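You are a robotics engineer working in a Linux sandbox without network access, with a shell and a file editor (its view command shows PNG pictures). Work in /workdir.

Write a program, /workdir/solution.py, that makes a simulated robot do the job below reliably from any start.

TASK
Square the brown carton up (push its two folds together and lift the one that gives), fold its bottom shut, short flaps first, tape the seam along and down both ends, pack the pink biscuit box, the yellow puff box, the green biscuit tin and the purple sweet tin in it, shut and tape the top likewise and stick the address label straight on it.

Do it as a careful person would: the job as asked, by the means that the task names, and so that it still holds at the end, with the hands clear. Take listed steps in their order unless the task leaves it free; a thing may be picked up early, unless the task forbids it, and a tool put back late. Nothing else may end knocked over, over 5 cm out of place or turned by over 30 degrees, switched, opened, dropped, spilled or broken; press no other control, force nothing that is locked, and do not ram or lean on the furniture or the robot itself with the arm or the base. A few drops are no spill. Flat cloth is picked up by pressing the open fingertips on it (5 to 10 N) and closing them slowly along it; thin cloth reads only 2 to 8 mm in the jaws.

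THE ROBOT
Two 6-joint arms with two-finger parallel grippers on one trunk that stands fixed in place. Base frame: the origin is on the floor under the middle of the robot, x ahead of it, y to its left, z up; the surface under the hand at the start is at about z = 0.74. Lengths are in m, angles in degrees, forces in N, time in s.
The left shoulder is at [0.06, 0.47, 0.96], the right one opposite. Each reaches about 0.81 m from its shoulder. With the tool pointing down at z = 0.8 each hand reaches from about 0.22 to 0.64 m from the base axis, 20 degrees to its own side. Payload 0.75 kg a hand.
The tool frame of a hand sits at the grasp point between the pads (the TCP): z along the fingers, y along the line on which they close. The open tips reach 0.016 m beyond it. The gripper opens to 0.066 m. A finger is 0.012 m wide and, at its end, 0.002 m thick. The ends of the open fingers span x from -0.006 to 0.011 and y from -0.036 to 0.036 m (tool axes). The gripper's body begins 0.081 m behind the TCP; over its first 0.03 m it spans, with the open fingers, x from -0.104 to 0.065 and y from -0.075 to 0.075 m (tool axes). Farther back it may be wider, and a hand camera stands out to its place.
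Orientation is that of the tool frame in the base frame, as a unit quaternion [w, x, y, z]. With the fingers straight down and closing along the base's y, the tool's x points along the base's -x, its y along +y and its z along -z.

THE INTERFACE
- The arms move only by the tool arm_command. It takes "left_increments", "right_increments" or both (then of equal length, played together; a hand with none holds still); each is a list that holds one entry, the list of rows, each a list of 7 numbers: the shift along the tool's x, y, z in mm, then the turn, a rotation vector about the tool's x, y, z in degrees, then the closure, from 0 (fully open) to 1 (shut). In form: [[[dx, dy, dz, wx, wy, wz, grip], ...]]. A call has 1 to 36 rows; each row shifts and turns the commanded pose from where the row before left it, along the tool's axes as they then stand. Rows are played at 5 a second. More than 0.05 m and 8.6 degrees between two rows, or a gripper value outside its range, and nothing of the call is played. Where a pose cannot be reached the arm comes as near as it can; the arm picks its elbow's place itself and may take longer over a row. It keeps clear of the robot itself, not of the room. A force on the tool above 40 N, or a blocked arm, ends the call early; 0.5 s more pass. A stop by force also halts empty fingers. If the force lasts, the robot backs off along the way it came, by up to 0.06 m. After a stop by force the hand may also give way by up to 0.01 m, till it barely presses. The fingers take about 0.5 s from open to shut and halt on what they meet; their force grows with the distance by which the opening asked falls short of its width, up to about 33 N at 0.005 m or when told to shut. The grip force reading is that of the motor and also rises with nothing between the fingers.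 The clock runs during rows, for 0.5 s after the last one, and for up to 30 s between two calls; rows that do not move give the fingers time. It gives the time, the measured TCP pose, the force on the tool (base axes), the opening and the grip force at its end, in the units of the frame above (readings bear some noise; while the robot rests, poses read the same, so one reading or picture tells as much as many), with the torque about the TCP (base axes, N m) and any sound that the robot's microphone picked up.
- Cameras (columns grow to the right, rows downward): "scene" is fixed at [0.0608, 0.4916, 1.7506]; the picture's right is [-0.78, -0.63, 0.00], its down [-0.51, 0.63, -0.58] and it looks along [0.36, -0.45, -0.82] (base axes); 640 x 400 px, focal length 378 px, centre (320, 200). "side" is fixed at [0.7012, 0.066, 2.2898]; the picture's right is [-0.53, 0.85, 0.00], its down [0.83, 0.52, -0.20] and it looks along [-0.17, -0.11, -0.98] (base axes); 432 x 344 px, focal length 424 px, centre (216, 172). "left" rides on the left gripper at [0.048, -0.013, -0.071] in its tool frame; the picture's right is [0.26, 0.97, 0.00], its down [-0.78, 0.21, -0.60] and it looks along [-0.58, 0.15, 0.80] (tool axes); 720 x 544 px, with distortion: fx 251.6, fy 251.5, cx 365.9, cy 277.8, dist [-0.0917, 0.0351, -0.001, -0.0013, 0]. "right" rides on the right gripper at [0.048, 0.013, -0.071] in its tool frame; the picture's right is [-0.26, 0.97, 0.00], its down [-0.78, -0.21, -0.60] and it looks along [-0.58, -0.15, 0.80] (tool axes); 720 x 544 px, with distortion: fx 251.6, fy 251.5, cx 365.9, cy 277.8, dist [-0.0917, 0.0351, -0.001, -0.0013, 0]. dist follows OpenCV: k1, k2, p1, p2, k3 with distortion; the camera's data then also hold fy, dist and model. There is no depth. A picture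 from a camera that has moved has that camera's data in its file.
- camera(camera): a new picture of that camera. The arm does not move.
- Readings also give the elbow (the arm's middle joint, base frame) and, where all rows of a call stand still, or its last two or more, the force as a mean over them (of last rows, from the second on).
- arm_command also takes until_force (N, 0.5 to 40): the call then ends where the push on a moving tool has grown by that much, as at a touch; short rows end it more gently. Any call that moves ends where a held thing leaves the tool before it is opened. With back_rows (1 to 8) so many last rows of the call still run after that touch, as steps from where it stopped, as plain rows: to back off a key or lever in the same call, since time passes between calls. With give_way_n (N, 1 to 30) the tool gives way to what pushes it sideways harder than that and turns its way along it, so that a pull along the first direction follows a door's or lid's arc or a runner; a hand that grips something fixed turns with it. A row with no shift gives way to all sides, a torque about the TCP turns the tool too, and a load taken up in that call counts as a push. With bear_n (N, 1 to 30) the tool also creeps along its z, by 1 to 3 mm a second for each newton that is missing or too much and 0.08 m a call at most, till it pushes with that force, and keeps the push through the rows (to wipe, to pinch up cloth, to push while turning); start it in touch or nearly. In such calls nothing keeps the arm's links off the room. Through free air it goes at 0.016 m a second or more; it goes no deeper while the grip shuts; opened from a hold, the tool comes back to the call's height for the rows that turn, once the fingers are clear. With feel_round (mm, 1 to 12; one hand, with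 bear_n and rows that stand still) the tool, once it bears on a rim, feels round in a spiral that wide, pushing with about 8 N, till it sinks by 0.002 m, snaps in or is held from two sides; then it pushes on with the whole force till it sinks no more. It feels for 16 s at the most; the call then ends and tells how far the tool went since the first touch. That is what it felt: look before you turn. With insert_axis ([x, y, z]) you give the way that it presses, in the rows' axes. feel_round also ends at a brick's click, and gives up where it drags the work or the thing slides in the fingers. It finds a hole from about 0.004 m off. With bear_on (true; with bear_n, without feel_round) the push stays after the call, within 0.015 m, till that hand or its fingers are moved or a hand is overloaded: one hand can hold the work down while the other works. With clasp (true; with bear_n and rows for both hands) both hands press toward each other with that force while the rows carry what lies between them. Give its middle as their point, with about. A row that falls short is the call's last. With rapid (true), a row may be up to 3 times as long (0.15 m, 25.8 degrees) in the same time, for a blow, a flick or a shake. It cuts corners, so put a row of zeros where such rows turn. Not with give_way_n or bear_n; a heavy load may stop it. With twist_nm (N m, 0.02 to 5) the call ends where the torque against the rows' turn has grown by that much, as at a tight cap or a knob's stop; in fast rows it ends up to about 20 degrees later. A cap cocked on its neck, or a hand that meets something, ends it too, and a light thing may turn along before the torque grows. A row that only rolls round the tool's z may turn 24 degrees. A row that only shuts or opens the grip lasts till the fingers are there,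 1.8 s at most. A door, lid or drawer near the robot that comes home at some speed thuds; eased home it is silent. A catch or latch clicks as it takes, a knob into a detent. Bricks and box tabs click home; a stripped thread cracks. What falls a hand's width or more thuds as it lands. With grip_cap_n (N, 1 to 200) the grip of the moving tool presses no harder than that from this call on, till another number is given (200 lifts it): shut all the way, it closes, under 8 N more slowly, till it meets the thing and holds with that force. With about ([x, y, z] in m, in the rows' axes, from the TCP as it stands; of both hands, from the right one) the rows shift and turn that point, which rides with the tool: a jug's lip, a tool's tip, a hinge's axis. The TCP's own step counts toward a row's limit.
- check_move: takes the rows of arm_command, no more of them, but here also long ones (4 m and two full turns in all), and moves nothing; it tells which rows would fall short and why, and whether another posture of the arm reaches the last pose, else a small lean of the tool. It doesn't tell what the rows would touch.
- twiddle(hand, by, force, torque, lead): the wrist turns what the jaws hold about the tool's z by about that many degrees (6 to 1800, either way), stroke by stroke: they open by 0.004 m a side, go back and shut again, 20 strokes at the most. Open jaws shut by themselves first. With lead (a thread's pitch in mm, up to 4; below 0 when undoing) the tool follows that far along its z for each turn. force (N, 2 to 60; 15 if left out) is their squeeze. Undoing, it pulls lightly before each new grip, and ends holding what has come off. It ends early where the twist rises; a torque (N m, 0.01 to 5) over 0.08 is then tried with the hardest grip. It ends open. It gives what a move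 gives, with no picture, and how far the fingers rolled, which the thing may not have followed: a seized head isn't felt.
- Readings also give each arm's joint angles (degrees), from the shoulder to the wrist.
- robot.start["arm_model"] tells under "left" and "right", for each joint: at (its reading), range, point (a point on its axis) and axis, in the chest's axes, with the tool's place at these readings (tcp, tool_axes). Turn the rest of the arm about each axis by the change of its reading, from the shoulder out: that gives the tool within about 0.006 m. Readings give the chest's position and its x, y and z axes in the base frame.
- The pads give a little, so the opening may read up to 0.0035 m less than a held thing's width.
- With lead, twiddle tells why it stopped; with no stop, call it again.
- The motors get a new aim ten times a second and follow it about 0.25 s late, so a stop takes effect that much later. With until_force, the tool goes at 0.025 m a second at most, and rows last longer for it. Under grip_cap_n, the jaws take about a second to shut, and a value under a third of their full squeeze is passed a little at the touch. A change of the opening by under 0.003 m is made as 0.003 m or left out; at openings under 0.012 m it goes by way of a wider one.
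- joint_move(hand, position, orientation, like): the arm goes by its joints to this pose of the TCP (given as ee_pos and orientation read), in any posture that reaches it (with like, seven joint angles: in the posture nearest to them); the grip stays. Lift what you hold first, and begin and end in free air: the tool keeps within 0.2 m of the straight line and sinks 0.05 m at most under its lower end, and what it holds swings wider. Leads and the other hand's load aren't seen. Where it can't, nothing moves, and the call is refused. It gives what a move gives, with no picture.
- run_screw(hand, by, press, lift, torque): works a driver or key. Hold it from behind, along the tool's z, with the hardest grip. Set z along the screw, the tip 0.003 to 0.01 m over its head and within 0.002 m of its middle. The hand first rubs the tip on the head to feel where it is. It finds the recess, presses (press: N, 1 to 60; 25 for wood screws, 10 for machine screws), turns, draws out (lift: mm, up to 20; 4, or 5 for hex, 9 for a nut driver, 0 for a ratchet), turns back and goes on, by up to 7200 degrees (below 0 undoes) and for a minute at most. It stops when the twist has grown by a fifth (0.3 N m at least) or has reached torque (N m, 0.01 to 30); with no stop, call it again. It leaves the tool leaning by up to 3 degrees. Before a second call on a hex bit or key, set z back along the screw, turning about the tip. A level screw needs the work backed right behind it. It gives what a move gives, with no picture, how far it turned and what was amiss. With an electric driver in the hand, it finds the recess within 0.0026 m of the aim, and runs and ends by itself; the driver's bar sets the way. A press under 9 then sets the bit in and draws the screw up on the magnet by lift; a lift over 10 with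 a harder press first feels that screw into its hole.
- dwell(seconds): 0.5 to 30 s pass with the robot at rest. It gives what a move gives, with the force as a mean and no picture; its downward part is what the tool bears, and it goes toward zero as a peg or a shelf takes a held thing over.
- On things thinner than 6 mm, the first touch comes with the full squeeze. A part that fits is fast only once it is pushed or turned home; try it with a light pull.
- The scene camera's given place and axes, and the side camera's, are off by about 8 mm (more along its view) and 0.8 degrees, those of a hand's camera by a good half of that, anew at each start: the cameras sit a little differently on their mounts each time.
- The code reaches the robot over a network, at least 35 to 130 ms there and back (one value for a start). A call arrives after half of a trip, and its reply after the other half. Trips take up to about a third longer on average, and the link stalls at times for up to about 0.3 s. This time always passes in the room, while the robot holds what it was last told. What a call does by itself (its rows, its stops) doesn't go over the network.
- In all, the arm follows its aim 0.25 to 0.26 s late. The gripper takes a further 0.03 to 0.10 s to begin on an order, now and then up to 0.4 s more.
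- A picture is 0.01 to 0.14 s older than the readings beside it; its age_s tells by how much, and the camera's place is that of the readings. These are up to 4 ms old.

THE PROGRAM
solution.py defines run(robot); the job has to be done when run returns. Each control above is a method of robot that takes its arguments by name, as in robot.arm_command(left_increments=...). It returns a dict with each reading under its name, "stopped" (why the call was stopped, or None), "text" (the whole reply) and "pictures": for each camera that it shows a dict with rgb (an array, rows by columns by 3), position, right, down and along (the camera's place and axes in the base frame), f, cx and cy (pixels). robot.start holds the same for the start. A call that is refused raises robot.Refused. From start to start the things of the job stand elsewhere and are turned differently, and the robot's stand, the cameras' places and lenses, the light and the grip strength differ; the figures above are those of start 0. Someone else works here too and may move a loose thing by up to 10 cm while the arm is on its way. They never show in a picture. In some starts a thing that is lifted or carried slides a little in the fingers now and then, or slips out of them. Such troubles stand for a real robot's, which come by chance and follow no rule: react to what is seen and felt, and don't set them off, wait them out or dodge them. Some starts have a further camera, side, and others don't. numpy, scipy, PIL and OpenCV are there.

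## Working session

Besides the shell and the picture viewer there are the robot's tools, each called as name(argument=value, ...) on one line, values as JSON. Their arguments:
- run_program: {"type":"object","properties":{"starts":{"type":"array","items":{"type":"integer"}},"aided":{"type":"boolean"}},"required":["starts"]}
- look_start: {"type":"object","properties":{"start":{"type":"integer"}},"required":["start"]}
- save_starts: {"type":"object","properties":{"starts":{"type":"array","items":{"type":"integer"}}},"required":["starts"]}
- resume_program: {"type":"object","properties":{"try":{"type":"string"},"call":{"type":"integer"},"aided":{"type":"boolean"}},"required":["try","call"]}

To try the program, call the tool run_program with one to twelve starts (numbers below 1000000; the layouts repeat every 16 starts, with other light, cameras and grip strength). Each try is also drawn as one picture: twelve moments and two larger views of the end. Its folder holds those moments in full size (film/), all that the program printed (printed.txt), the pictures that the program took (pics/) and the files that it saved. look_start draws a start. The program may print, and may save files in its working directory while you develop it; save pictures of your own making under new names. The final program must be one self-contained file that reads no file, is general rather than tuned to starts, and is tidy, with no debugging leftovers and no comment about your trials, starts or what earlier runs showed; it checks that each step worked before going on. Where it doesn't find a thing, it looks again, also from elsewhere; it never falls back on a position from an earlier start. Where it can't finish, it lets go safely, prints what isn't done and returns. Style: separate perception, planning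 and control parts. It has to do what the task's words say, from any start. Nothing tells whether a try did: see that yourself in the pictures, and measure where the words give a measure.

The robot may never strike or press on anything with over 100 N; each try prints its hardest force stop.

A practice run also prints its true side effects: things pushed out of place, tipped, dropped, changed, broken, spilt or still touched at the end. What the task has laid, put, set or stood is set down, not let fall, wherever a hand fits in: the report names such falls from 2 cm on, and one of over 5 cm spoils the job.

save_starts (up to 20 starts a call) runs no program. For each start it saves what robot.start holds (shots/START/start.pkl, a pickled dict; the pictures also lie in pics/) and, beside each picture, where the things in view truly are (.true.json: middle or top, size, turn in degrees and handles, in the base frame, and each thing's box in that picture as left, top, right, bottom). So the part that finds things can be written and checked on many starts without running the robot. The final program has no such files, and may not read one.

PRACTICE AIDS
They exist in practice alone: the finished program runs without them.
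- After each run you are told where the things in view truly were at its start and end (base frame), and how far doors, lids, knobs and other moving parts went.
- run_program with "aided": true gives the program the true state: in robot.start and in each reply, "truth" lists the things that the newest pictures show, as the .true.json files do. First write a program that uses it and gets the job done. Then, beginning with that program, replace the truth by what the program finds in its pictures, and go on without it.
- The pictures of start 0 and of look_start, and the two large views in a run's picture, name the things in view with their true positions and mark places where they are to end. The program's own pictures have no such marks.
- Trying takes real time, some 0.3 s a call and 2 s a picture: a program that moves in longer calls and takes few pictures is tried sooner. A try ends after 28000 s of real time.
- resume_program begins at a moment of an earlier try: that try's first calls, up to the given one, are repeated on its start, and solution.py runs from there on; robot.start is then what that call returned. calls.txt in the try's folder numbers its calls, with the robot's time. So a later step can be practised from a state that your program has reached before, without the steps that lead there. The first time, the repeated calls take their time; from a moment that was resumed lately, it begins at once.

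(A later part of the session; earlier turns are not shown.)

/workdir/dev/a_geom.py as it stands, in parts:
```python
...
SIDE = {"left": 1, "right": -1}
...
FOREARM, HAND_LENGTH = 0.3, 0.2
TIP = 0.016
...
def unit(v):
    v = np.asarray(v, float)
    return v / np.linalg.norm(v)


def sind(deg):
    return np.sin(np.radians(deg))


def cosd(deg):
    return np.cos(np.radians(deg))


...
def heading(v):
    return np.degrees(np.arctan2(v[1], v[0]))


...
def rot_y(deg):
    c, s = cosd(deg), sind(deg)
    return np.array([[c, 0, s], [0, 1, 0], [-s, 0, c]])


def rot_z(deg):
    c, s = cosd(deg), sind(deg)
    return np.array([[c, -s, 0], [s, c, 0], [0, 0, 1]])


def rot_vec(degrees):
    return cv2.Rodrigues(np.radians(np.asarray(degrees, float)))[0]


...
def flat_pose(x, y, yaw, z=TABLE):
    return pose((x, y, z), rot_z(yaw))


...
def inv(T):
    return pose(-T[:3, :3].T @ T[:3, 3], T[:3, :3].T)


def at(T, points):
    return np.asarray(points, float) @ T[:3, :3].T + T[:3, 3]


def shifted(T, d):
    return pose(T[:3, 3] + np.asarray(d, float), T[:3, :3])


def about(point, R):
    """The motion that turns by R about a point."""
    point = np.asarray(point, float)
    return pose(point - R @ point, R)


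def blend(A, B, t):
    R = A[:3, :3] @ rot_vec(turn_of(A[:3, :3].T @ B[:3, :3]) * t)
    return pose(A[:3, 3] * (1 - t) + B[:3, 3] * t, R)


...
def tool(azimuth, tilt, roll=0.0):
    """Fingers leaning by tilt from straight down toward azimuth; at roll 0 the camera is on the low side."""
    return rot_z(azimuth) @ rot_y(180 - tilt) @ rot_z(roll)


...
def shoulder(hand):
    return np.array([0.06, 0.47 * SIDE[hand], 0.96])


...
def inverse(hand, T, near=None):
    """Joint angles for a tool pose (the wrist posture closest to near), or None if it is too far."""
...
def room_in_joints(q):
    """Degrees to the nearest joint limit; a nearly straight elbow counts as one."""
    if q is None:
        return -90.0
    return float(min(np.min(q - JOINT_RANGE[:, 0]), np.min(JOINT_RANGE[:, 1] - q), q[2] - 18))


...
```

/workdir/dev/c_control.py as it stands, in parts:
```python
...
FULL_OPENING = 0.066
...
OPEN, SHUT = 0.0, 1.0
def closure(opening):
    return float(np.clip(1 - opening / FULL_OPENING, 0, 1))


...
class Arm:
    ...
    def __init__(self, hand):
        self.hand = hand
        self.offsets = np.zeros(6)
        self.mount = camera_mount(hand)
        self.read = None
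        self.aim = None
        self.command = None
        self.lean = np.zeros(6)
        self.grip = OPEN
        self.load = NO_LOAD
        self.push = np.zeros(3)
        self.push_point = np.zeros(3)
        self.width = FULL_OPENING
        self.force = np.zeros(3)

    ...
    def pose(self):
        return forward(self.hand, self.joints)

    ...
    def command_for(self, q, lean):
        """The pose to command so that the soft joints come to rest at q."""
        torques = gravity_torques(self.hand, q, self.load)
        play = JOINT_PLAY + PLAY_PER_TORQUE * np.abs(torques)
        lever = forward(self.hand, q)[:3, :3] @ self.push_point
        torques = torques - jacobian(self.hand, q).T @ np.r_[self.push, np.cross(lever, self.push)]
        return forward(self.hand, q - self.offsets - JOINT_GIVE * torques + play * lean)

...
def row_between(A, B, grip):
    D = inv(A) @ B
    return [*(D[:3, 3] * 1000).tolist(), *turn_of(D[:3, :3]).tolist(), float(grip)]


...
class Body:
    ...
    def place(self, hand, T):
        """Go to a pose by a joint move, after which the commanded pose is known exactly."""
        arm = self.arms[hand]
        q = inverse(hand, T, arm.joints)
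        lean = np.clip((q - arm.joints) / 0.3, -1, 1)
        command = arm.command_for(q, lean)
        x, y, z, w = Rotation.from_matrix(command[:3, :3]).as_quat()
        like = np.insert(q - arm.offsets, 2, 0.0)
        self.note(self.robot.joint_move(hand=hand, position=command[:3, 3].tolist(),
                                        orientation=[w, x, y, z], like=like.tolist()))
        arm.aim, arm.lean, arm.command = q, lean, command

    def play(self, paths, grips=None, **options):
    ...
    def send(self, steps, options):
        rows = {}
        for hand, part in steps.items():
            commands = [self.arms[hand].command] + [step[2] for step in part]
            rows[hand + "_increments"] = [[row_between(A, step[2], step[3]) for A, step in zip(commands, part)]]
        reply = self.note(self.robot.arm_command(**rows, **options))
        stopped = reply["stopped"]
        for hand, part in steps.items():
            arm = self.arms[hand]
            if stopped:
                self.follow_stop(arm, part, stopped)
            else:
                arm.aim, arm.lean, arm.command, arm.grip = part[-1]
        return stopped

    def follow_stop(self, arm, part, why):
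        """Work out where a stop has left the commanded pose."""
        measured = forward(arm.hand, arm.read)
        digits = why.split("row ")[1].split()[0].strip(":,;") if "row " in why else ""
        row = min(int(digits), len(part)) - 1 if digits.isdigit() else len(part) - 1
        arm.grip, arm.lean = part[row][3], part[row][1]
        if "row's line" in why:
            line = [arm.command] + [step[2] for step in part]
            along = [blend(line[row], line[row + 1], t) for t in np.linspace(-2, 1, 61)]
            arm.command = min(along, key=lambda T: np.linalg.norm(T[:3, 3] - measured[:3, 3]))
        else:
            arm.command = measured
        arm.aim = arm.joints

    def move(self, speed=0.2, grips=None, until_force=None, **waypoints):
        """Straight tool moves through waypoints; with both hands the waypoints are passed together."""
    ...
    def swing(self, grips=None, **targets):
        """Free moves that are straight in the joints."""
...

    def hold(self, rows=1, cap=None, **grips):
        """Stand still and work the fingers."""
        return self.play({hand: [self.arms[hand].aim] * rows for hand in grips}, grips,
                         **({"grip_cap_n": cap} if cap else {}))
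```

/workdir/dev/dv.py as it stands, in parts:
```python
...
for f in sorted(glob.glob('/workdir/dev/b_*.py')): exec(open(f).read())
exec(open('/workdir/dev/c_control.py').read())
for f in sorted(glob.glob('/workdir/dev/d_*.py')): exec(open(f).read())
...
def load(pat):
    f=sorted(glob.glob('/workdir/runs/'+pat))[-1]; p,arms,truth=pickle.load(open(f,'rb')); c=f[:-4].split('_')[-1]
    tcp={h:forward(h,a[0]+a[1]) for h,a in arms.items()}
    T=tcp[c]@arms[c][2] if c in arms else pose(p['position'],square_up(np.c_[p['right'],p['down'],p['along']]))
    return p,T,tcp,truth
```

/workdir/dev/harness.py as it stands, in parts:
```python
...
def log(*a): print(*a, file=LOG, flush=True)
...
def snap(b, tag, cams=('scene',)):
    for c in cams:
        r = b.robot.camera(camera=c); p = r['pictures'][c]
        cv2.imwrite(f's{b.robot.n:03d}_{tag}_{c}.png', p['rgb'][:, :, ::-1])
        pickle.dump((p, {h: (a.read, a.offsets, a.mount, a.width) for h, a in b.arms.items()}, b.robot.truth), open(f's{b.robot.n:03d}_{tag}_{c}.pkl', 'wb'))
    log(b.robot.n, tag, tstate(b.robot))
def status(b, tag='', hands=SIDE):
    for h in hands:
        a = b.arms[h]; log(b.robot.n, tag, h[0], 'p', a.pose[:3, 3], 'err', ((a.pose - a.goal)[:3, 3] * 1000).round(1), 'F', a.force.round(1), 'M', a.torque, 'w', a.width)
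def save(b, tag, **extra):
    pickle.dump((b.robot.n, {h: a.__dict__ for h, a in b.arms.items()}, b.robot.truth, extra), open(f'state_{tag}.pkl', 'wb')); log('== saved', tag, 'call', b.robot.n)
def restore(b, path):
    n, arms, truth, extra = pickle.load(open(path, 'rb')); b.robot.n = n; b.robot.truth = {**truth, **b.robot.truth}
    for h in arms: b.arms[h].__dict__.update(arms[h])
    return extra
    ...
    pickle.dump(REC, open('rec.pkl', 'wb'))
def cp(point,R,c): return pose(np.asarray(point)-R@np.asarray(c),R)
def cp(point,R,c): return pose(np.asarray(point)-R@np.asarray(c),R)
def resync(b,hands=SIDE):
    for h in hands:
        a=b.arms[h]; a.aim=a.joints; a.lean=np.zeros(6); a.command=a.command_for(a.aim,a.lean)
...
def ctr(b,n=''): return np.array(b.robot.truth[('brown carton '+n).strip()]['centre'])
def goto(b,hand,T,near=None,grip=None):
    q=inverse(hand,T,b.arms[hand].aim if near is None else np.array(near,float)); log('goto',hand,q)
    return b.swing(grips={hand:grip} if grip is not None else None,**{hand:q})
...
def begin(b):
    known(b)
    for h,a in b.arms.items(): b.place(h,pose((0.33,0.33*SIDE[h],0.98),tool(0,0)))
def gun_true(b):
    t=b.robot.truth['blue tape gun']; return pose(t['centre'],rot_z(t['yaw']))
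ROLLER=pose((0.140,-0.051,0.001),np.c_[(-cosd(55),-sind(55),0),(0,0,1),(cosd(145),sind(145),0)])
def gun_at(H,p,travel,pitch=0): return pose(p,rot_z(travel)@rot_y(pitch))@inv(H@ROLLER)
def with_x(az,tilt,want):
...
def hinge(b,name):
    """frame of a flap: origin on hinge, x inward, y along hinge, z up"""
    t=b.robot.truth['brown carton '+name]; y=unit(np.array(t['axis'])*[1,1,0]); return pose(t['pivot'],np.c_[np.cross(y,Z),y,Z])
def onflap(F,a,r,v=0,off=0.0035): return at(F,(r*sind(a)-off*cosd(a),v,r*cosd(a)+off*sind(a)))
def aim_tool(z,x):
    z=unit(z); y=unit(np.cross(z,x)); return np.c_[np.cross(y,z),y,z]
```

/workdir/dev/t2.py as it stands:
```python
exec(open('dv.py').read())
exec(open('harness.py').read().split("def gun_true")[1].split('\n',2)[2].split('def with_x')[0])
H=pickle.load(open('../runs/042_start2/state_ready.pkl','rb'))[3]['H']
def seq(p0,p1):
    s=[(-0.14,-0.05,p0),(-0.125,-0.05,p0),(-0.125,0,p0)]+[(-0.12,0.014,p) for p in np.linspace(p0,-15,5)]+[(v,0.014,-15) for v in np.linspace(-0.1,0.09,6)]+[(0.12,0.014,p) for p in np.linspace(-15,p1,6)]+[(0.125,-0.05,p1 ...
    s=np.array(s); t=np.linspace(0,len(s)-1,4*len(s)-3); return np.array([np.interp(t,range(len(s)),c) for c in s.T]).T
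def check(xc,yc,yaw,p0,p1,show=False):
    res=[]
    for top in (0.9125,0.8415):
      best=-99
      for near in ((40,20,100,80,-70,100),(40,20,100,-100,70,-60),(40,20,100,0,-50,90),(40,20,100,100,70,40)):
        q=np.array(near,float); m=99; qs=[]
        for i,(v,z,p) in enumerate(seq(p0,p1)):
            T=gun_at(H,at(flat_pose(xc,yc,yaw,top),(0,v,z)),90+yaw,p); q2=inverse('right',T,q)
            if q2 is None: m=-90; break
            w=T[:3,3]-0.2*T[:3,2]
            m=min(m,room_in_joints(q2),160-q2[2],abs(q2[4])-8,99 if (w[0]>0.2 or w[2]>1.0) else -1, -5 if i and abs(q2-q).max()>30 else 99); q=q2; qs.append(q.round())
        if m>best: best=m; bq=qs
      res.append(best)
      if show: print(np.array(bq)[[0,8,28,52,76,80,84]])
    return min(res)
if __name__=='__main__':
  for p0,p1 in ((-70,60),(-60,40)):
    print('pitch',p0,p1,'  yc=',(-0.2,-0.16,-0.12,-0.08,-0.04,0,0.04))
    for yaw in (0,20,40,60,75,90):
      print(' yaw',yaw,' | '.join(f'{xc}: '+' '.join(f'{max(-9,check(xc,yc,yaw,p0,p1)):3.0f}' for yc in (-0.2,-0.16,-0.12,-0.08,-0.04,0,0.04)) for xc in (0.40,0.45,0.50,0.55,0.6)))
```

View /workdir/v/a.png

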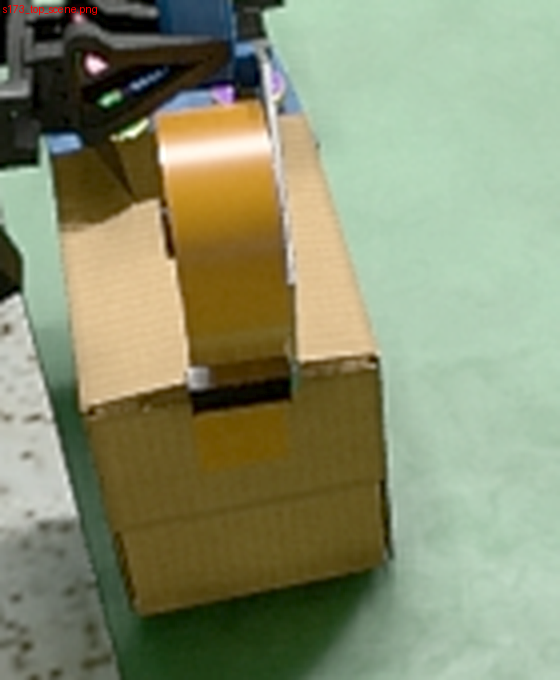

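```bash
cd /workdir/dev; python3 - <<'E'
s=open('t2.py').read()
s=s.replace("def seq(","H=pose(R=rot_z(180))@H\ndef seq(").replace("((40,20,100,80,-70,100),(40,20,100,-100,70,-60),(40,20,100,0,-50,90),(40,20,100,100,70,40))","((40,20,100,0,-50,40),)").replace("((-70,60),(-60,40))","((-80,50),(-75,30))").replace("(0,20,40,60,75,90)","(15,25,35,45,55,65)").replace("(0.40,0.45,0.50,0.55,0.6)","(0.38,0.42,0.46,0.50,0.54)")
open('t2.py','w').write(s)
E
python3 -c "
exec(open('t2.py').read().split('if __name')[0])
print(check(0.45,-0.10,45,-80,50,True))"; python3 t2.py; python3 - <<'E'
import json,glob
for n in range(16):
    for f in glob.glob(f'/workdir/shots/{n}/pics/*true.json'):
        d=json.load(open(f)); d=d if isinstance(d,list) else d.get('things',d)
        for t in d:
            if t['name']=='blue tape gun': print(n,f[-20:],t['centre'],t['yaw'])
E
```

```text
[[   3.   37.   94.  -54.  -56.   83.]
 [   4.   30.   96.  -56.  -52.   87.]
 [  28.    6.  113.  -32.  -33.    8.]
 [  62.    6.  113.   33.  -33.  -49.]
 [  85.   34.   98.   51.  -55. -120.]
 [  85.   43.   97.   48.  -60. -114.]
 [  77.   23.  108.   44.  -51.  -76.]]
[[   3.   47.   93.  -50.  -61.   75.]
 [   4.   38.   97.  -50.  -58.   78.]
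 [  28.   14.  118.  -25.  -45.   -2.]
 [  62.   14.  118.   25.  -45.  -39.]
 [  85.   43.   97.   47.  -61. -113.]
 [  85.   54.   93.   46.  -65. -108.]
 [  77.   33.  109.   39.  -59.  -68.]]
-1
pitch -80 50   yc= (-0.2, -0.16, -0.12, -0.08, -0.04, 0, 0.04)
 yaw 15 0.38:  -1  -1  -9  -9  -9  -9  -9 | 0.42:  -1  -1  -9  -9  -9  -9  -9 | 0.46:  -1  -3  -9  -9  -9  -9  -9 | 0.5:   3  -6  -9  -9  -9  -9  -9 | 0.54:   0  -9  -9  -9  -9  -9  -9
 yaw 25 0.38:  -1  -1  -1  -8  -9  -9  -9 | 0.42:  -1  -1  -1  -9  -9  -9  -9 | 0.46:  -1  -1  -1  -9  -9  -9  -9 | 0.5:  -1  -1  -1  -9  -9  -9  -9 | 0.54:  11   5  -3  -9  -9  -9  -9
 yaw 35 0.38:  -1  -1  -1  -1  -2  -9  -9 | 0.42:  -1  -1  -1  -1  -3  -9  -9 | 0.46:  -1  -1  -1  -1  -3  -9  -9 | 0.5:  -1  -1  -1  -1  -5  -9  -9 | 0.54:  18  14   9   2  -8  -9  -9
 yaw 45 0.38:  -1  -1  -1  -1  -1  -1  -9 | 0.42:  -1  -1  -1  -1  -1  -1  -9 | 0.46:  -1  -1  -1  -1  -1  -1  -9 | 0.5:  -1  -1  -1  -1  -1  -1  -9 | 0.54:  -1  -1  -1  -1  -1  -1  -9
 yaw 55 0.38:  -1  -1  -1  -1  -1  -1  -1 | 0.42:  -1  -1  -1  -1  -1  -1  -1 | 0.46:  -1  -1  -1  -1  -1  -1  -1 | 0.5:  -1  -1  -1  -1  -1  -1  -4 | 0.54:  -9  -9  -9  -9  -9  -9  -9
 yaw 65 0.38:  -1  -1  -1  -1  -1  -1  -1 | 0.42:  -1  -1  -1  -1  -1  -1  -1 | 0.46:  -1  -1  -1  -1  -4  -9  -9 | 0.5:  -9  -9  -9  -9  -9  -9  -9 | 0.54:  -9  -9  -9  -9  -9  -9  -9
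pitch -75 30   yc= (-0.2, -0.16, -0.12, -0.08, -0.04, 0, 0.04)
 yaw 15 0.38:  -1  -1  -1  -9  -9  -9  -9 | 0.42:  -1  -1  -1  -9  -9  -9  -9 | 0.46:  -1  -1  -1  -9  -9  -9  -9 | 0.5:  15   8  -3  -9  -9  -9  -9 | 0.54:  13   5  -9  -9  -9  -9  -9
 yaw 25 0.38:  -1  -1  -1  -1  -5  -9  -9 | 0.42:  -1  -1  -1  -1  -7  -9  -9 | 0.46:  -1  -1  -1  -1  -9  -9  -9 | 0.5:  23  18  12   3  -9  -9  -9 | 0.54:  21  16  10  -0  -9  -9  -9
 yaw 35 0.38:  -1  -1  -1  -1  -1  -1  -9 | 0.42:  -1  -1  -1  -1  -1  -1  -9 | 0.46:  -1  -1  -1  -1  -1  -1  -9 | 0.5:  -1  -1  -1  -1  -1  -4  -9 | 0.54:  21  20  18  14   6  -9  -9
 yaw 45 0.38:  -1  -1  -1  -1  -1  -1  -1 | 0.42:  -1  -1  -1  -1  -1  -1  -1 | 0.46:  -1  -1  -1  -1  -1  -1  -1 | 0.5:  -1  -1  -1  -1  -1  -1  -1 | 0.54:  12  12  13  12  11   9   1
 yaw 55 0.38:  -1  -1  -1  -1  -1  -1  -1 | 0.42:  -1  -1  -1  -1  -1  -1  -1 | 0.46:  -1  -1  -1  -1  -1  -1  -1 | 0.5:  -1  -1  -1  -1  -1  -1  -1 | 0.54:  -6  -4  -5  -6  -9  -9  -9
 yaw 65 0.38:  -1  -1  -1  -1  -1  -1  -1 | 0.42:  -1  -1  -1  -1  -1  -1  -1 | 0.46:  -1  -1  -1  -1  -1  -4  -9 | 0.5:  -9  -9  -9  -9  -9  -9  -9 | 0.54:  -9  -9  -9  -9  -9  -9  -9
```

```bash
cd /workdir/dev; cat > e6.py <<'E'
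def experiment(b):
    begin(b); R=b.arms['right']
    b.place('left',pose((0.35,0.45,1.0),tool(0,0)))
    b.place('right',pose((0.5,-0.1,1.05),tool(45,88,0)))
    first=True
    for y in (-0.1,0.02):
      for z in (0.83,0.87,0.91,0.95,1.0):
        row=[]
        for x in (0.08,0.11,0.14,0.17,0.20,0.23):
            Rt=tool(40,90,-110); T=pose(np.array((x,y,z))+0.2*Rt[:,2],Rt)
            r=b.robot.r.check_move(right_increments=[[row_between(R.command,T,0)]])
            t=r['text']
            if first or (x==0.08 and z in(0.83,0.91)): log(t[:400]); first=False
            import re
            m=re.search(r'(\d+\.?\d*) ?m',t)
            row.append('ok' if 'short' not in t or 'no row' in t.lower() else m.group(1) if m else '?')
        log(y,z,row,inverse('right',T,np.array((80,40,100,50,-50,-100))).round())
E
./mk e6.py
```

```text
(no output)
```

resume_program(try="021_start2", call=2, aided=true)

```text
start 2: the program ran to its end; ended at 13 s after 64 calls; force stops 0; side effects: none; picture: runs/047_start2/film.png
truly, at the start (base frame, m): brown carton middle [0.45, 0.045, 0.742], turned -90.0 degrees; pink biscuit box middle [0.372, 0.39, 0.766], turned -90.0 degrees; brown carton inside top [0.407, 0.045, 0.818], turned -90.0 degrees; yellow puff box middle [0.468, 0.39, 0.766], turned -90.0 degrees; green biscuit tin middle [0.372, 0.282, 0.766], turned -90.0 degrees; purple sweet tin middle [0.468, 0.282, 0.766], turned -90.0 degrees; address label middle [0.654, -0.345, 0.815], turned -90.0 degrees; order board middle [0.42, 0.345, 0.744], turned -90.0 degrees; brown carton back bottom flap middle [0.363, -0.105, 0.751], turned to 0.0 degrees (shut 90.0, open 0.0); brown carton front bottom flap middle [0.363, 0.045, 0.742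], turned to 0.0 degrees (shut 90.0, open 0.0); brown carton left bottom flap middle [0.367, 0.08, 0.748], turned to 0.0 degrees (shut 90.0, open 0.0); brown carton right bottom flap middle [0.367, -0.14, 0.744], turned to -0.0 degrees (shut 90.0, open 0.0); brown carton back wall middle [0.45, -0.105, 0.751], turned to 178.0 degrees (shut 90.0, open 0.0); brown carton left wall middle [0.45, 0.08, 0.748], turned to 2.0 degrees (shut 90.0, open 0.0); brown carton right wall middle [0.45, -0.14, 0.744], turned to 2.0 degrees (shut 90.0, open 0.0); brown carton back top flap middle [0.536, -0.105, 0.751], turned to 0.0 degrees (shut 90.0, open 0.0)
truly, at the end (base frame, m): brown carton middle [0.45, 0.045, 0.742], turned -90.0 degrees; pink biscuit box middle [0.372, 0.39, 0.766], turned -90.0 degrees; brown carton inside top [0.407, 0.045, 0.818], turned -90.0 degrees; yellow puff box middle [0.468, 0.39, 0.766], turned -90.0 degrees; green biscuit tin middle [0.372, 0.282, 0.766], turned -90.0 degrees; purple sweet tin middle [0.468, 0.282, 0.766], turned -90.0 degrees; address label middle [0.654, -0.345, 0.815], turned -90.0 degrees; order board middle [0.42, 0.345, 0.744], turned -90.0 degrees; brown carton back top flap middle [0.536, -0.105, 0.751], turned to 0.0 degrees (shut 90.0, open 0.0); brown carton back wall middle [0.45, -0.105, 0.751], turned to 178.0 degrees (shut 90.0, open 0.0); brown carton right top flap middle [0.532, -0.14, 0.744], turned to -0.0 degrees (shut 90.0, open 0.0); brown carton right wall middle [0.45, -0.14, 0.744], turned to 2.0 degrees (shut 90.0, open 0.0); brown carton back bottom flap middle [0.363, -0.105, 0.751], turned to 0.0 degrees (shut 90.0, open 0.0); brown carton right bottom flap middle [0.367, -0.14, 0.744], turned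 to -0.0 degrees (shut 90.0, open 0.0); brown carton front top flap middle [0.536, 0.045, 0.742], turned to 0.0 degrees (shut 90.0, open 0.0); brown carton left top flap middle [0.532, 0.08, 0.748], turned to 0.0 degrees (shut 90.0, open 0.0)
truly, parts that move: brown carton back bottom flap turns from 90 (shut) to 0 (open) degrees: 0 at the start, 0 to 0 on the way, 0 at the end; brown carton front bottom flap turns from 90 (shut) to 0 (open) degrees: 0 at the start, 0 to 0 on the way, 0 at the end; brown carton left bottom flap turns from 90 (shut) to 0 (open) degrees: 0 at the start, 0 to 0 on the way, 0 at the end; brown carton right bottom flap turns from 90 (shut) to 0 (open) degrees: -0 at the start, -0 to -0 on the way, -0 at the end; brown carton back wall turns from 90 (shut) to 0 (open) degrees: 178 at the start, 178 to 178 on the way, 178 at the end; brown carton left wall turns from 90 (shut) to 0 (open) degrees: 2 at the start, 2 to 2 on the way, 2 at the end; brown carton right wall turns from 90 (shut) to 0 (open) degrees: 2 at the start, 2 to 2 on the way, 2 at the end; brown carton back top flap turns from 90 (shut) to 0 (open) degrees: 0 at the start, 0 to 0 on the way, 0 at the end
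```

```bash
cd /workdir/dev; ./last
```

```text
047_start2/
right hand would fall short: row 1 (row 1: the arm would meet the robot's body; short by 0.057 m and 16.0 degrees; no clear posture reaches the last pose from here)
-0.1 0.83 ['0.057', '0.053', '0.051', '0.031', '0.008', 'ok'] [  65.   52.  102.   28.  -66. -122.]
-0.1 0.87 ['0.043', '0.021', '0.02', '0.017', 'ok', 'ok'] [  65.   45.  104.   29.  -63. -124.]
right hand would fall short: row 1 (row 1: the arm would meet the robot's body; short by 0.009 m and 3.0 degrees; no clear posture reaches the last pose from here; it does with the tool turned by [-4.0, 5.0, -14.0] degrees about the base axes)
-0.1 0.91 ['0.009', 'ok', 'ok', 'ok', 'ok', 'ok'] [  65.   39.  106.   30.  -59. -127.]
-0.1 0.95 ['ok', 'ok', 'ok', 'ok', 'ok', 'ok'] [  65.   33.  107.   32.  -54. -130.]
-0.1 1.0 ['ok', 'ok', 'ok', 'ok', 'ok', 'ok'] [  65.   26.  106.   35.  -48. -135.]
right hand would fall short: row 1 (row 1: the arm would meet the robot's body; short by 0.065 m and 16.0 degrees; no clear posture reaches the last pose from here)
0.02 0.83 ['0.065', '0.062', '0.06', '0.037', '0.007', 'ok'] [  71.   65.   67.   42.  -51. -139.]
0.02 0.87 ['0.05', '0.025', '0.024', '0.021', 'ok', 'ok'] [  71.   59.   71.   43.  -49. -142.]
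right hand would fall short: row 1 (row 1: the arm would meet the robot's body; short by 0.01 m and 3.0 degrees; no clear posture reaches the last pose from here; it does with the tool turned by [-4.0, 5.0, -14.0] degrees about the base axes)
0.02 0.91 ['0.01', 'ok', 'ok', 'ok', 'ok', 'ok'] [  71.   54.   73.   45.  -46. -145.]
0.02 0.95 ['ok', 'ok', 'ok', 'ok', 'ok', 'ok'] [  71.   49.   74.   48.  -44. -149.]
0.02 1.0 ['ok', 'ok', 'ok', 'ok', 'ok', 'ok'] [  71.   44.   73.   53.  -40. -155.]
```

```bash
cd /workdir/dev; python3 - <<'E'
s=open('c_control.py').read()
s=s.replace("        self.command = None\n","        self.command = None\n        self.synced = False\n")
s=s.replace("        arm.aim, arm.lean, arm.command = q, lean, command\n","        arm.aim, arm.lean, arm.command, arm.synced = q, lean, command, True\n\n    def resync(self, *hands):\n        \"\"\"In free air, renew the commanded pose of hands that were stopped.\"\"\"\n        for hand in hands:\n            if not self.arms[hand].synced:\n                self.place(hand, self.arms[hand].goal)\n")
s=s.replace("""        stopped = reply["stopped"]
        for hand, part in steps.items():""","""        stopped = reply["stopped"] or ("out of reach" if "out of reach" in reply["text"] else None)
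        for hand, part in steps.items():""")
s=s.replace("""        else:
            arm.command = measured
        arm.aim = arm.joints""","""        else:
            arm.command = blend(measured, arm.command_for(arm.joints, 0), 0.3)
        arm.aim, arm.synced = arm.joints, False""")
s=s.replace("""    def hold(self,""","""    def press(self, **forces):
        \"\"\"Set the force with which hands bear on what they touch in the next moves; other hands bear on nothing.\"\"\"
        for hand, force in forces.items():
            self.arms[hand].push = np.zeros(3) + force

    def hold(self,""").replace("; other hands bear on nothing","")
open('c_control.py','w').write(s)
h=open('harness.py').read()
h=h.replace("def cp(point,R,c): return pose(np.asarray(point)-R@np.asarray(c),R)\ndef cp(","def cp(")
h=h.replace("ROLLER=pose(","_ROLLER=pose(").replace("def gun_at(","def _gun_at(").replace("def aim_tool(","def _aim_tool(")
h+='''def carton_true(b,top):
    c=(ctr(b)+ctr(b,'back wall'))/2; return flat_pose(c[0],c[1],b.robot.truth['brown carton']['yaw']+90,top)
'''
open('harness.py','w').write(h)
E
cat > d_task.py <<'E'


# ======================================================================
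# Planning
# ======================================================================

CARD, FLAP, HALF_LENGTH, HALF_WIDTH, SHORT_DROP = 0.0035, 0.075, 0.11, 0.075, 0.004
ROLLER_RADIUS = 0.011
ROLLER = pose((0.140, -0.051, 0.001), np.c_[(-cosd(55), -sind(55), 0), (0, 0, 1), (cosd(145), sind(145), 0)])
GUN_GRASP = pose((-0.040, -0.018, 0.001), tool(0, 0, 180))
GUN_NOSE = np.array((0.14, -0.051, -0.029))
GUN_LOAD = (0.42, at(inv(GUN_GRASP), (0.02, 0, 0)))


def touch(point, R, contact=(0, 0, 0.017)):
    """The tool pose that has a point of the hand at a point."""
    return pose(np.asarray(point, float) - R @ contact, R)


def finger_touch(point, R, opening, side):
    """The tool pose that has the tip of the finger on one side at a point."""
    return touch(point, R, (0.0025, np.sign(R[:, 1] @ side) * (opening / 2 + 0.001), 0.017))


def aim_tool(z, x):
    y = unit(np.cross(z, x))
    return np.c_[np.cross(y, unit(z)), y, unit(z)]


def on_flap(angle, radius, off=CARD):
    """How far inward and how far up from its hinge a point on a flap's outer face lies."""
    return radius * sind(angle) - off * cosd(angle), radius * cosd(angle) + off * sind(angle)


def over_short_wall(hand, inward, up):
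    """Fingers open along the seam, the inner one at a place counted from the short flap's hinge."""
    s = SIDE[hand]
    return finger_touch((0.022, s * (HALF_LENGTH - inward), up - SHORT_DROP), tool(0, 15), FULL_OPENING, -s * Y)


def on_long_flap(hand, angle, radius=0.052, off=CARD):
    s = SIDE[hand]
    inward, up = on_flap(angle, radius, off)
    return touch((s * (HALF_WIDTH - inward), 0.002 * s, up), rot_y(12 * s) @ tool(-90 * s, 32, 180))


def astride_seam(up, along=0.045):
    return touch((0, along, up), tool(-90, 30, 180), (-0.003, 0, 0.017))


def beside_seam(up):
    return touch((0.058, 0.055, up), aim_tool((-0.55, -0.35, -0.76), -X))


def with_roller(across, along, up, pitch):
    """The hand's pose for a place of the gun's roller, in the frame of the carton's shut face."""
    return pose((across, along, up), rot_z(90) @ rot_y(pitch)) @ inv(ROLLER) @ GUN_GRASP


def gun_raising(lying):
    """Hand poses that stand the gun up while its nose stays on the table."""
    nose = at(lying, GUN_NOSE)
    upright = pose(nose, rot_z(heading(lying[:3, 0]) + 165)) @ inv(ROLLER)
    poses = []
    for t in np.linspace(0, 1, 13):
        R = blend(lying, upright, t)[:3, :3]
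        poses.append(touch(nose + Z * 0.013 * np.sqrt(max(0, 1 - R[2, 2] ** 2)), R, GUN_NOSE) @ GUN_GRASP)
    return poses
E
cat > e5.py <<'E'
def experiment(b):
    S=restore(b,'../038_start2/state_down.pkl')['S']; L,R=b.arms['left'],b.arms['right']; S=shifted(S,(0,0,0.004)); L.synced=R.synced=True
    b.press(left=0,right=0); ws=[closure(w) for w in (0.05,0.036,0.024,0.016,0.011,0.011)]
    b.hold(6,left=ws,right=ws); status(b,'pinch'); snap(b,'pinch')
    S2=flat_pose(0.47,-0.05,38,0.9125); rel={h:inv(S)@b.arms[h].goal for h in SIDE}
    way=[shifted(blend(S,S2,t),(0,0,0.012)) for t in np.linspace(0,1,6)]+[S2]
    b.move(0.08,**{h:[W@rel[h] for W in way] for h in SIDE}); status(b,'moved'); snap(b,'moved'); S=S2
    b.hold(4,left=0,right=0)
    b.move(0.1,**{h:[S@over_short_wall(h,0.05,0.01),S@over_short_wall(h,0.05,0.11)] for h in SIDE}); b.resync(*SIDE); snap(b,'short'); save(b,'short',S=S)
    S=carton_true(b,0.9125); log(S)
    b.swing(grips={'left':closure(0.002),'right':closure(0.002)},**{h:inverse(h,S@on_long_flap(h,0,0.11,0.025),b.arms[h].aim) for h in SIDE}); log(L.aim,R.aim)
    b.move(0.1,**{h:S@on_long_flap(h,0,0.055,0.022) for h in SIDE}); last=0
    for a,f in ((40,(5,2)),(70,(2,5)),(92,(0,8))):
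        b.press(**{h:S[:3,:3]@(-SIDE[h]*f[0],0,-f[1]) for h in SIDE})
        b.move(0.05,**{h:[S@on_long_flap(h,t) for t in np.linspace(last,a,5)] for h in SIDE}); last=a; status(b,f'a{a}'); snap(b,f'a{a}')
    b.press(left=0,right=0)
    b.move(0.1,**{h:[S@on_long_flap(h,60),S@on_long_flap(h,35),S@shifted(on_long_flap(h,35),(0,0.05*SIDE[h],0.06))] for h in SIDE}); snap(b,'rel'); save(b,'long',S=S)
    S=carton_true(b,0.9125)
    b.move(0.15,left=S@astride_seam(0.08),right=shifted(R.goal,(-0.05,-0.12,0)),grips={'left':0})
    b.move(0.05,left=S@astride_seam(0.03)); b.press(left=-12*Z); b.move(0.05,left=S@astride_seam(0.0)); status(b,'held'); snap(b,'held')
    G=flat_pose(0.46,-0.37,10,0.769); T=G@GUN_GRASP; G=about(T[:3,3],rot_z(-12))@G; T=G@GUN_GRASP
    goto(b,'right',shifted(T,(0,0,0.2)),near=(10,10,100,0,70,-170),grip=closure(0.045)); b.move(0.1,right=[shifted(T,(0,0,0.02)),T]); status(b,'at',['right'])
    b.hold(5,right=SHUT); G=shifted(G,(-0.05,0,0)); b.move(0.05,right=G@GUN_GRASP)
    R.load=(0.25,np.zeros(3)); b.move(0.1,right=gun_raising(G)); status(b,'up'); log(R.aim)
    R.load=GUN_LOAD; b.move(0.1,right=shifted(R.goal,(0,0,0.15))); S=carton_true(b,0.9125)
    goto(b,'right',S@with_roller(0,-0.15,0.04,-45),near=(20,20,100,-40,-50,40)); b.move(0.12,right=S@with_roller(0,-0.14,-0.06,-72)); snap(b,'ready'); save(b,'ready',S=S)
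    log('gun-model',((gun_true(b)-R.pose@inv(GUN_GRASP))[:3,3]*1000).round(1))
E
./mk e5.py
```

```text
(no output)
```

resume_program(try="038_start2", call=108, aided=true)

```text
start 2: the program ran to its end; ended at 159 s after 5 calls; force stops 0; side effects: post carton left bottom is still touched; post carton right bottom is still touched; picture: runs/048_start2/film.png
truly, at the start (base frame, m): brown carton middle [0.45, 0.045, 0.742], turned -90.0 degrees; pink biscuit box middle [0.372, 0.39, 0.766], turned -90.0 degrees; brown carton inside top [0.407, 0.045, 0.818], turned -90.0 degrees; yellow puff box middle [0.468, 0.39, 0.766], turned -90.0 degrees; green biscuit tin middle [0.372, 0.282, 0.766], turned -90.0 degrees; purple sweet tin middle [0.468, 0.282, 0.766], turned -90.0 degrees; address label middle [0.654, -0.345, 0.815], turned -90.0 degrees; order board middle [0.42, 0.345, 0.744], turned -90.0 degrees; brown carton back bottom flap middle [0.363, -0.105, 0.751], turned to 0.0 degrees (shut 90.0, open 0.0); brown carton front bottom flap middle [0.363, 0.045, 0.742], turned to 0.0 degrees (shut 90.0, open 0.0); brown carton left bottom flap middle [0.367, 0.08, 0.748], turned to 0.0 degrees (shut 90.0, open 0.0); brown carton right bottom flap middle [0.367, -0.14, 0.744], turned to -0.0 degrees (shut 90.0, open 0.0); brown carton back wall middle [0.45, -0.105, 0.751], turned to 178.0 degrees (shut 90.0, open 0.0); brown carton left wall middle [0.45, 0.08, 0.748], turned to 2.0 degrees (shut 90.0, open 0.0); brown carton right wall middle [0.45, -0.14, 0.744], turned to 2.0 degrees (shut 90.0, open 0.0); brown carton back top flap middle [0.536, -0.105, 0.751], turned to 0.0 degrees (shut 90.0, open 0.0)
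truly, at the end (base frame, m): brown carton middle [0.418, -0.092, 0.864], turned -52.0 degrees; pink biscuit box middle [0.372, 0.39, 0.766], turned -90.0 degrees; brown carton inside top [0.479, -0.045, 0.906], turned -52.0 degrees; yellow puff box middle [0.468, 0.39, 0.766], turned -90.0 degrees; green biscuit tin middle [0.372, 0.282, 0.766], turned -90.0 degrees; purple sweet tin middle [0.473, 0.284, 0.766], turned -90.0 degrees; address label middle [0.654, -0.345, 0.815], turned -90.0 degrees; brown carton left bottom flap middle [0.43, 0.017, 0.887], turned to 123.6 degrees (shut 90.0, open 0.0); brown carton right bottom flap middle [0.529, -0.108, 0.888], turned to 121.5 degrees (shut 90.0, open 0.0); brown carton left wall middle [0.411, 0.042, 0.864], turned to 89.0 degrees (shut 90.0, open 0.0); brown carton right wall middle [0.548, -0.134, 0.864], turned to 89.0 degrees (shut 90.0, open 0.0); brown carton left top flap middle [0.411, 0.042, 0.782], turned to 0.0 degrees (shut 90.0, open 0.0); brown carton right top flap middle [0.548, -0.134, 0.782], turned to -0.1 degrees (shut 90.0, open 0.0); brown carton back wall middle [0.541, 0.0, 0.864], turned to 91.0 degrees (shut 90.0, open 0.0); brown carton back bottom flap middle [0.54, 0.0, 0.95], turned to 1.2 degrees (shut 90.0, open 0.0); brown carton front bottom flap middle [0.419, -0.092, 0.95], turned to 1.2 degrees (shut 90.0, open 0.0)
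truly, parts that move: brown carton back bottom flap turns from 90 (shut) to 0 (open) degrees: 0 at the start, 0 to 1.2 on the way, 1.2 at the end; brown carton front bottom flap turns from 90 (shut) to 0 (open) degrees: 0 at the start, 0 to 1.2 on the way, 1.2 at the end; brown carton left bottom flap turns from 90 (shut) to 0 (open) degrees: 0 at the start, -0.2 to 166.8 on the way, 123.6 at the end; brown carton right bottom flap turns from 90 (shut) to 0 (open) degrees: -0 at the start, -0 to 165.5 on the way, 121.5 at the end; brown carton back wall turns from 90 (shut) to 0 (open) degrees: 178 at the start, 89.5 to 178 on the way, 91 at the end; brown carton left wall turns from 90 (shut) to 0 (open) degrees: 2 at the start, 2 to 90.5 on the way, 89 at the end; brown carton right wall turns from 90 (shut) to 0 (open) degrees: 2 at the start, 2 to 90.5 on the way, 89 at the end; brown carton back top flap turns from 90 (shut) to 0 (open) degrees: 0 at the start, 0 to 2.6 on the way, 1 at the end
EXC
```

```bash
cd /workdir/dev; ./last "s*scene.png" -c 5 -s 1.2 --crop 170,60,470,360
```

```text
048_start2/
   ! 109 152.3 stopped in row 5 (left hand): the held thing left the tool; the commanded pose is now the measured one
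109 pinch l p [0.397 0.075 0.895] err [0. 0. 0.] F [-0.8  3.2  3.7] M [-0.12  0.03 -0.03] w 0.0102
109 pinch r p [ 0.397 -0.145  0.896] err [0. 0. 0.] F [ 0.4 -2.3  4.9] M [ 0.15 -0.03  0.01] w 0.0132
110 pinch carton [0.301, -0.035, 0.864] yaw -91.0 tilt 90 bbf=1 btf~2 bw=90 fbf=1 ftf~0 lbf=167 ltf=0 lw=90 rbf=161 rtf=-0 rw=90 
111 moved l p [0.425 0.052 0.902] err [ 2.1 -2.2  6.3] F [-1.   1.4  5.7] M [ 0.06  0.09 -0.03] w 0.0099
111 moved r p [ 0.564 -0.122  0.902] err [ 5.1 -2.9  6.4] F [-3.7 -3.9  0.4] M [ 0.02 -0.02 -0.01] w 0.0089
112 moved carton [0.418, -0.093, 0.864] yaw -52.0 tilt 90 bbf=1 btf=1 bw=91 fbf=1 ftf~0 lbf=163 ltf=0 lw=89 rbf=166 rtf=-0 rw=89 
Traceback (most recent call last):
  File "solution.py", line 538, in run
    try: experiment(b)
         ~~~~~~~~~~^^^
  File "solution.py", line 578, in experiment
    b.move(0.1,**{h:[S@over_short_wall(h,0.05,0.01),S@over_short_wall(h,0.05,0.11)] for h in SIDE}); b.resync(*SIDE); snap(b,'short'); save(b,'short',S=S)
    ~~~~~~^^^^^^^^^^^^^^^^^^^^^^^^^^^^^^^^^^^^^^^^^^^^^^^^^^^^^^^^^^^^^^^^^^^^^^^^^^^^^^^^^^^^^^^^^
  File "solution.py", line 394, in move
    paths = {hand: self.arms[hand].joints_along(p) for hand, p in poses.items()}
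                   ~~~~~~~~~~~~~~~~~~~~~~~~~~~~^^^
  File "solution.py", line 267, in joints_along
    raise Trouble(f"the {self.hand} hand cannot reach {np.round(T[:3, 3], 3)}")
<run_path>.Trouble: the left hand cannot reach [0.428 0.036 0.976]
```

View /workdir/v/a.png

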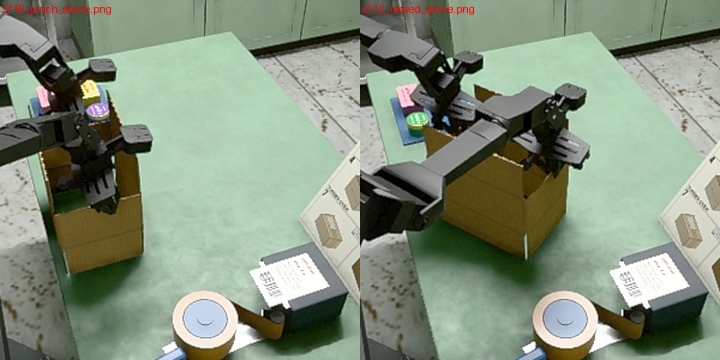

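```bash
cd /workdir/dev; sed -i 's|arm.command = blend(measured, arm.command_for(arm.joints, 0), 0.3)|arm.command = arm.command_for(arm.joints, 0) if "left the tool" in why else measured|' c_control.py
cat > t2.py <<'E'
exec(open('dv.py').read())
def marg(h,T,near):
    q=inverse(h,T,np.array(near,float))
    w=T[:3,3]-0.2*T[:3,2]
    if q is None: return -99
    return min(room_in_joints(q),160-q[2],max((w[0]-0.18)*1000,(w[2]-0.915)*1000))
def ops(S,low):
    r={}
    r['short']=min(marg(h,S@over_short_wall(h,v,z),(40,20,90,0,60,40)) for h in SIDE for v,z in ((0.04,-0.03),(0.05,0.02)))
    r['long']=min(marg(h,S@on_long_flap(h,*a),(40,20,90,0,60,120)) for h in SIDE for a in ((0,0.095,0.022),(90,)))
    r['astride']=marg('left',S@astride_seam(0.07),(40,20,90,0,60,120))
    r['beside']=marg('left',S@beside_seam(0.02),(40,20,90,0,60,120))
    r['tape']=min(marg('right',S@with_roller(0,v,z,p),(40,20,100,0,-50,0)) for v,z,p in ((-0.14,-0.05,-72),(-0.125,0,-72),(0,0.014,-25),(0.125,0.01,22),(0.125,-0.055,22)))
    return r
if __name__=='__main__':
  for yaw in (20,30,40,50,60):
    print('yaw',yaw,'  yc=',(-0.09,-0.06,-0.03,0,0.03,0.06))
    for xc in (0.38,0.41,0.44,0.47,0.50):
        row=[]
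        for yc in (-0.09,-0.06,-0.03,0,0.03,0.06):
            r={k+n:v for n,top in (('B',0.9125),('T',0.8415)) for k,v in ops(flat_pose(xc,yc,yaw,top),n).items()}; k=min(r,key=r.get); row.append(f'{r[k]:3.0f} {k:9s}')
        print('  ',xc,' '.join(row))
E
python3 t2.py
```

```text
yaw 20   yc= (-0.09, -0.06, -0.03, 0, 0.03, 0.06)
   0.38 -99 longB      -3 tapeT     -99 tapeB     -99 tapeB     -99 tapeB     -99 tapeB    
   0.41 -99 longB     -99 longB     -99 tapeB     -99 tapeB     -99 tapeB     -99 tapeB    
   0.44 -99 longB     -99 longB     -99 longB     -99 longB     -99 tapeB     -99 tapeB    
   0.47 -99 shortB    -99 longB     -99 longB     -99 longB     -99 longB     -99 shortB   
   0.5 -99 shortB    -99 shortB    -99 longB     -99 longB     -99 shortB    -99 shortB   
yaw 30   yc= (-0.09, -0.06, -0.03, 0, 0.03, 0.06)
   0.38  -5 astrideB   -3 astrideB   -3 tapeT      -3 tapeT     -99 tapeB     -99 tapeB    
   0.41 -99 longB      -3 tapeT      -3 tapeT      -4 tapeT     -99 tapeB     -99 tapeB    
   0.44 -99 shortB    -99 longB      -3 tapeT      -6 tapeT     -99 tapeB     -99 shortB   
   0.47 -99 shortB    -99 longB     -99 longB     -99 tapeB     -99 shortB    -99 shortB   
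   0.5 -99 shortB    -99 shortB    -99 longB     -99 shortB    -99 shortB    -99 shortB   
yaw 40   yc= (-0.09, -0.06, -0.03, 0, 0.03, 0.06)
   0.38  -4 longT      -5 longB      -3 tapeT      -3 tapeT      -3 tapeT      -6 tapeT    
   0.41  -3 longB      -3 tapeT      -3 tapeT      -3 tapeT      -3 tapeT     -99 shortB   
   0.44 -99 shortB     -3 tapeT      -3 tapeT      -3 astrideB  -99 shortB    -99 shortB   
   0.47 -99 shortB    -99 longB      -4 astrideB  -99 shortB    -99 shortB    -99 shortB   
   0.5 -99 shortB    -99 shortB    -99 shortB    -99 shortB    -99 shortB    -99 shortB   
yaw 50   yc= (-0.09, -0.06, -0.03, 0, 0.03, 0.06)
   0.38  -3 tapeT      -3 tapeT      -3 longT      -4 longB      -4 longT     -99 shortB   
   0.41 -99 shortB     -3 tapeT      -4 longT      -3 longB      -3 longB     -99 shortB   
   0.44 -99 shortB     -4 longT      -5 longB      -4 longT     -99 shortB    -99 shortB   
   0.47 -99 shortB    -99 shortB    -99 shortB    -99 shortB    -99 shortB    -99 shortB   
   0.5 -99 shortB    -99 shortB    -99 shortB    -99 shortB    -99 shortB    -99 shortB   
yaw 60   yc= (-0.09, -0.06, -0.03, 0, 0.03, 0.06)
   0.38 -99 shortB     -3 tapeT      -3 tapeT      -3 tapeT      -3 tapeT     -99 shortB   
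   0.41 -99 shortB     -3 tapeT      -3 tapeT      -3 tapeT     -99 shortB    -99 shortB   
   0.44 -99 shortB    -99 shortB     -3 tapeT     -99 shortB    -99 shortB    -99 shortB   
   0.47 -99 shortB    -99 shortB    -99 shortB    -99 shortB    -99 shortB    -99 shortB   
   0.5 -99 shortB    -99 shortB    -99 shortB    -99 shortB    -99 shortB    -99 shortB   
```

```bash
cd /workdir/dev; python3 - <<'E'
s=open('d_task.py').read()
s=s.replace("return touch((0, along, up), tool(-90, 30, 180), (-0.003, 0, 0.017))","return touch((0, along, up), tool(-90, 42), (0.008, 0, 0.017))")
s=s.replace("rot_y(12 * s) @ tool(-90 * s, 32, 180))","rot_y(12 * s) @ tool(-90 * s, 38, 90))")
open('d_task.py','w').write(s)
s=open('t2.py').read()
s=s.replace("(0.05,0.02)))","))").replace("((0.04,-0.03),)","((0.04,-0.018),)").replace("(40,20,100,0,-50,0)","(40,20,100,0,-150,0)").replace("(40,20,90,0,60,120)","(40,20,90,0,160,0)")
s=s.replace("on_long_flap(h,*a)","on_long_flap(h,*a)").replace("((0,0.095,0.022),(90,))","((0,0.09,0.022),(90,))")
open('t2.py','w').write(s)
E
python3 t2.py
```

```text
yaw 20   yc= (-0.09, -0.06, -0.03, 0, 0.03, 0.06)
   0.38  -3 tapeT      -3 tapeT     -99 tapeB     -99 tapeB     -99 tapeB     -99 tapeB    
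   0.41 -99 longB      -3 tapeT     -99 tapeB     -99 tapeB     -99 tapeB     -99 tapeB    
   0.44 -99 longB     -99 longB     -99 besideB   -99 tapeB     -99 tapeB     -99 tapeB    
   0.47 -99 longB     -99 longB     -99 longB     -99 longB     -99 besideB   -99 shortB   
   0.5 -99 shortB    -99 longB     -99 longB     -99 longB     -99 shortB    -99 shortB   
yaw 30   yc= (-0.09, -0.06, -0.03, 0, 0.03, 0.06)
   0.38  -3 tapeT      -3 tapeT      -3 tapeT      -3 tapeT     -99 tapeB     -99 tapeB    
   0.41  -3 tapeT      -3 tapeT      -3 tapeT      -4 tapeT     -99 tapeB     -99 tapeB    
   0.44 -99 longB      -3 tapeT      -3 tapeT      -6 tapeT     -99 tapeB     -99 tapeB    
   0.47 -99 longB     -99 longB      -3 tapeT     -99 tapeB     -99 tapeB     -99 shortB   
   0.5 -99 shortB    -99 longB     -99 longB     -99 shortB    -99 shortB    -99 shortB   
yaw 40   yc= (-0.09, -0.06, -0.03, 0, 0.03, 0.06)
   0.38  -3 tapeT      -3 tapeT      -3 tapeT      -3 tapeT      -3 tapeT      -6 tapeT    
   0.41  -3 tapeT      -3 tapeT      -3 tapeT      -3 tapeT      -3 tapeT     -99 tapeB    
   0.44  -3 tapeT      -3 tapeT      -3 tapeT      -3 tapeT      -3 tapeT     -99 shortB   
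   0.47 -99 shortB     -3 tapeT      -3 tapeT      -3 tapeT     -99 shortB    -99 shortB   
   0.5 -99 shortB     -3 longB     -99 shortB    -99 shortB    -99 shortB    -99 shortB   
yaw 50   yc= (-0.09, -0.06, -0.03, 0, 0.03, 0.06)
   0.38  -3 tapeT      -3 tapeT      -3 tapeT      -3 tapeT      -3 tapeT      -3 tapeT    
   0.41  -3 tapeT      -3 tapeT      -3 tapeT      -3 tapeT      -3 tapeT     -99 shortB   
   0.44  -3 tapeT      -3 tapeT      -3 tapeT      -3 tapeT     -99 shortB    -99 shortB   
   0.47 -99 shortB     -3 tapeT      -3 tapeT     -99 shortB    -99 shortB    -99 shortB   
   0.5 -99 shortB    -99 shortB    -99 shortB    -99 shortB    -99 shortB    -99 shortB   
yaw 60   yc= (-0.09, -0.06, -0.03, 0, 0.03, 0.06)
   0.38  -3 tapeT      -3 tapeT      -3 tapeT      -3 tapeT      -3 tapeT     -99 shortB   
   0.41  -3 tapeT      -3 tapeT      -3 tapeT      -3 tapeT     -99 shortB    -99 shortB   
   0.44 -99 shortB     -3 tapeT      -3 tapeT     -99 shortB    -99 shortB    -99 shortB   
   0.47 -99 shortB    -99 shortB    -99 shortB    -99 shortB    -99 shortB    -99 shortB   
   0.5 -99 shortB    -99 shortB    -99 shortB    -99 shortB    -99 shortB    -99 shortB   
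```

```bash
cd /workdir/dev; python3 - <<'E'
s=open('d_task.py').read()
s=s.replace("rot_y(12 * s) @ tool(-90 * s, 38, 90))","rot_y(12 * s) @ tool(-90 * s, 32, 90 - 90 * s))")
s=s.replace("def on_flap(",'''def within_reach(hand, T, reach=0.578):
    """The pose leant about the fingertips toward the shoulder as far as the arm needs."""
    tip = at(T, (0, 0, TIP))
    axis = unit(np.cross(-T[:3, 2], shoulder(hand) - tip))
    for lean in range(0, 60, 2):
        leant = about(tip, rot_vec(axis * lean)) @ T
        if np.linalg.norm(at(leant, (0, 0, -HAND_LENGTH)) - shoulder(hand)) < reach:
            break
    return leant


def on_flap(''')
open('d_task.py','w').write(s)
s=open('e5.py').read()
s=s.replace("flat_pose(0.47,-0.05,38,0.9125)","flat_pose(0.425,-0.035,40,0.9125)").replace("S@over_short_wall(h,0.05,0.11)]","within_reach(h,S@over_short_wall(h,0.03,0.11))]").replace("inverse(h,S@on_long_flap(h,0,0.11,0.025),","inverse(h,within_reach(h,S@on_long_flap(h,0,0.105,0.025)),")
open('e5.py','w').write(s)
E
python3 t2.py | sed -n 13,18p; ./mk e5.py
```

```text
yaw 40   yc= (-0.09, -0.06, -0.03, 0, 0.03, 0.06)
   0.38  -3 tapeT      -3 tapeT      -3 tapeT      -3 tapeT      -3 tapeT      -6 tapeT    
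   0.41  -3 tapeT      -3 tapeT      -3 tapeT      -3 tapeT      -3 tapeT     -99 tapeB    
   0.44  -3 tapeT      -3 tapeT      -3 tapeT      -3 tapeT      -3 tapeT     -99 shortB   
   0.47 -99 shortB     -3 tapeT      -3 tapeT      -3 tapeT     -99 shortB    -99 shortB   
   0.5 -99 shortB    -99 longB     -99 shortB    -99 shortB    -99 shortB    -99 shortB   
```

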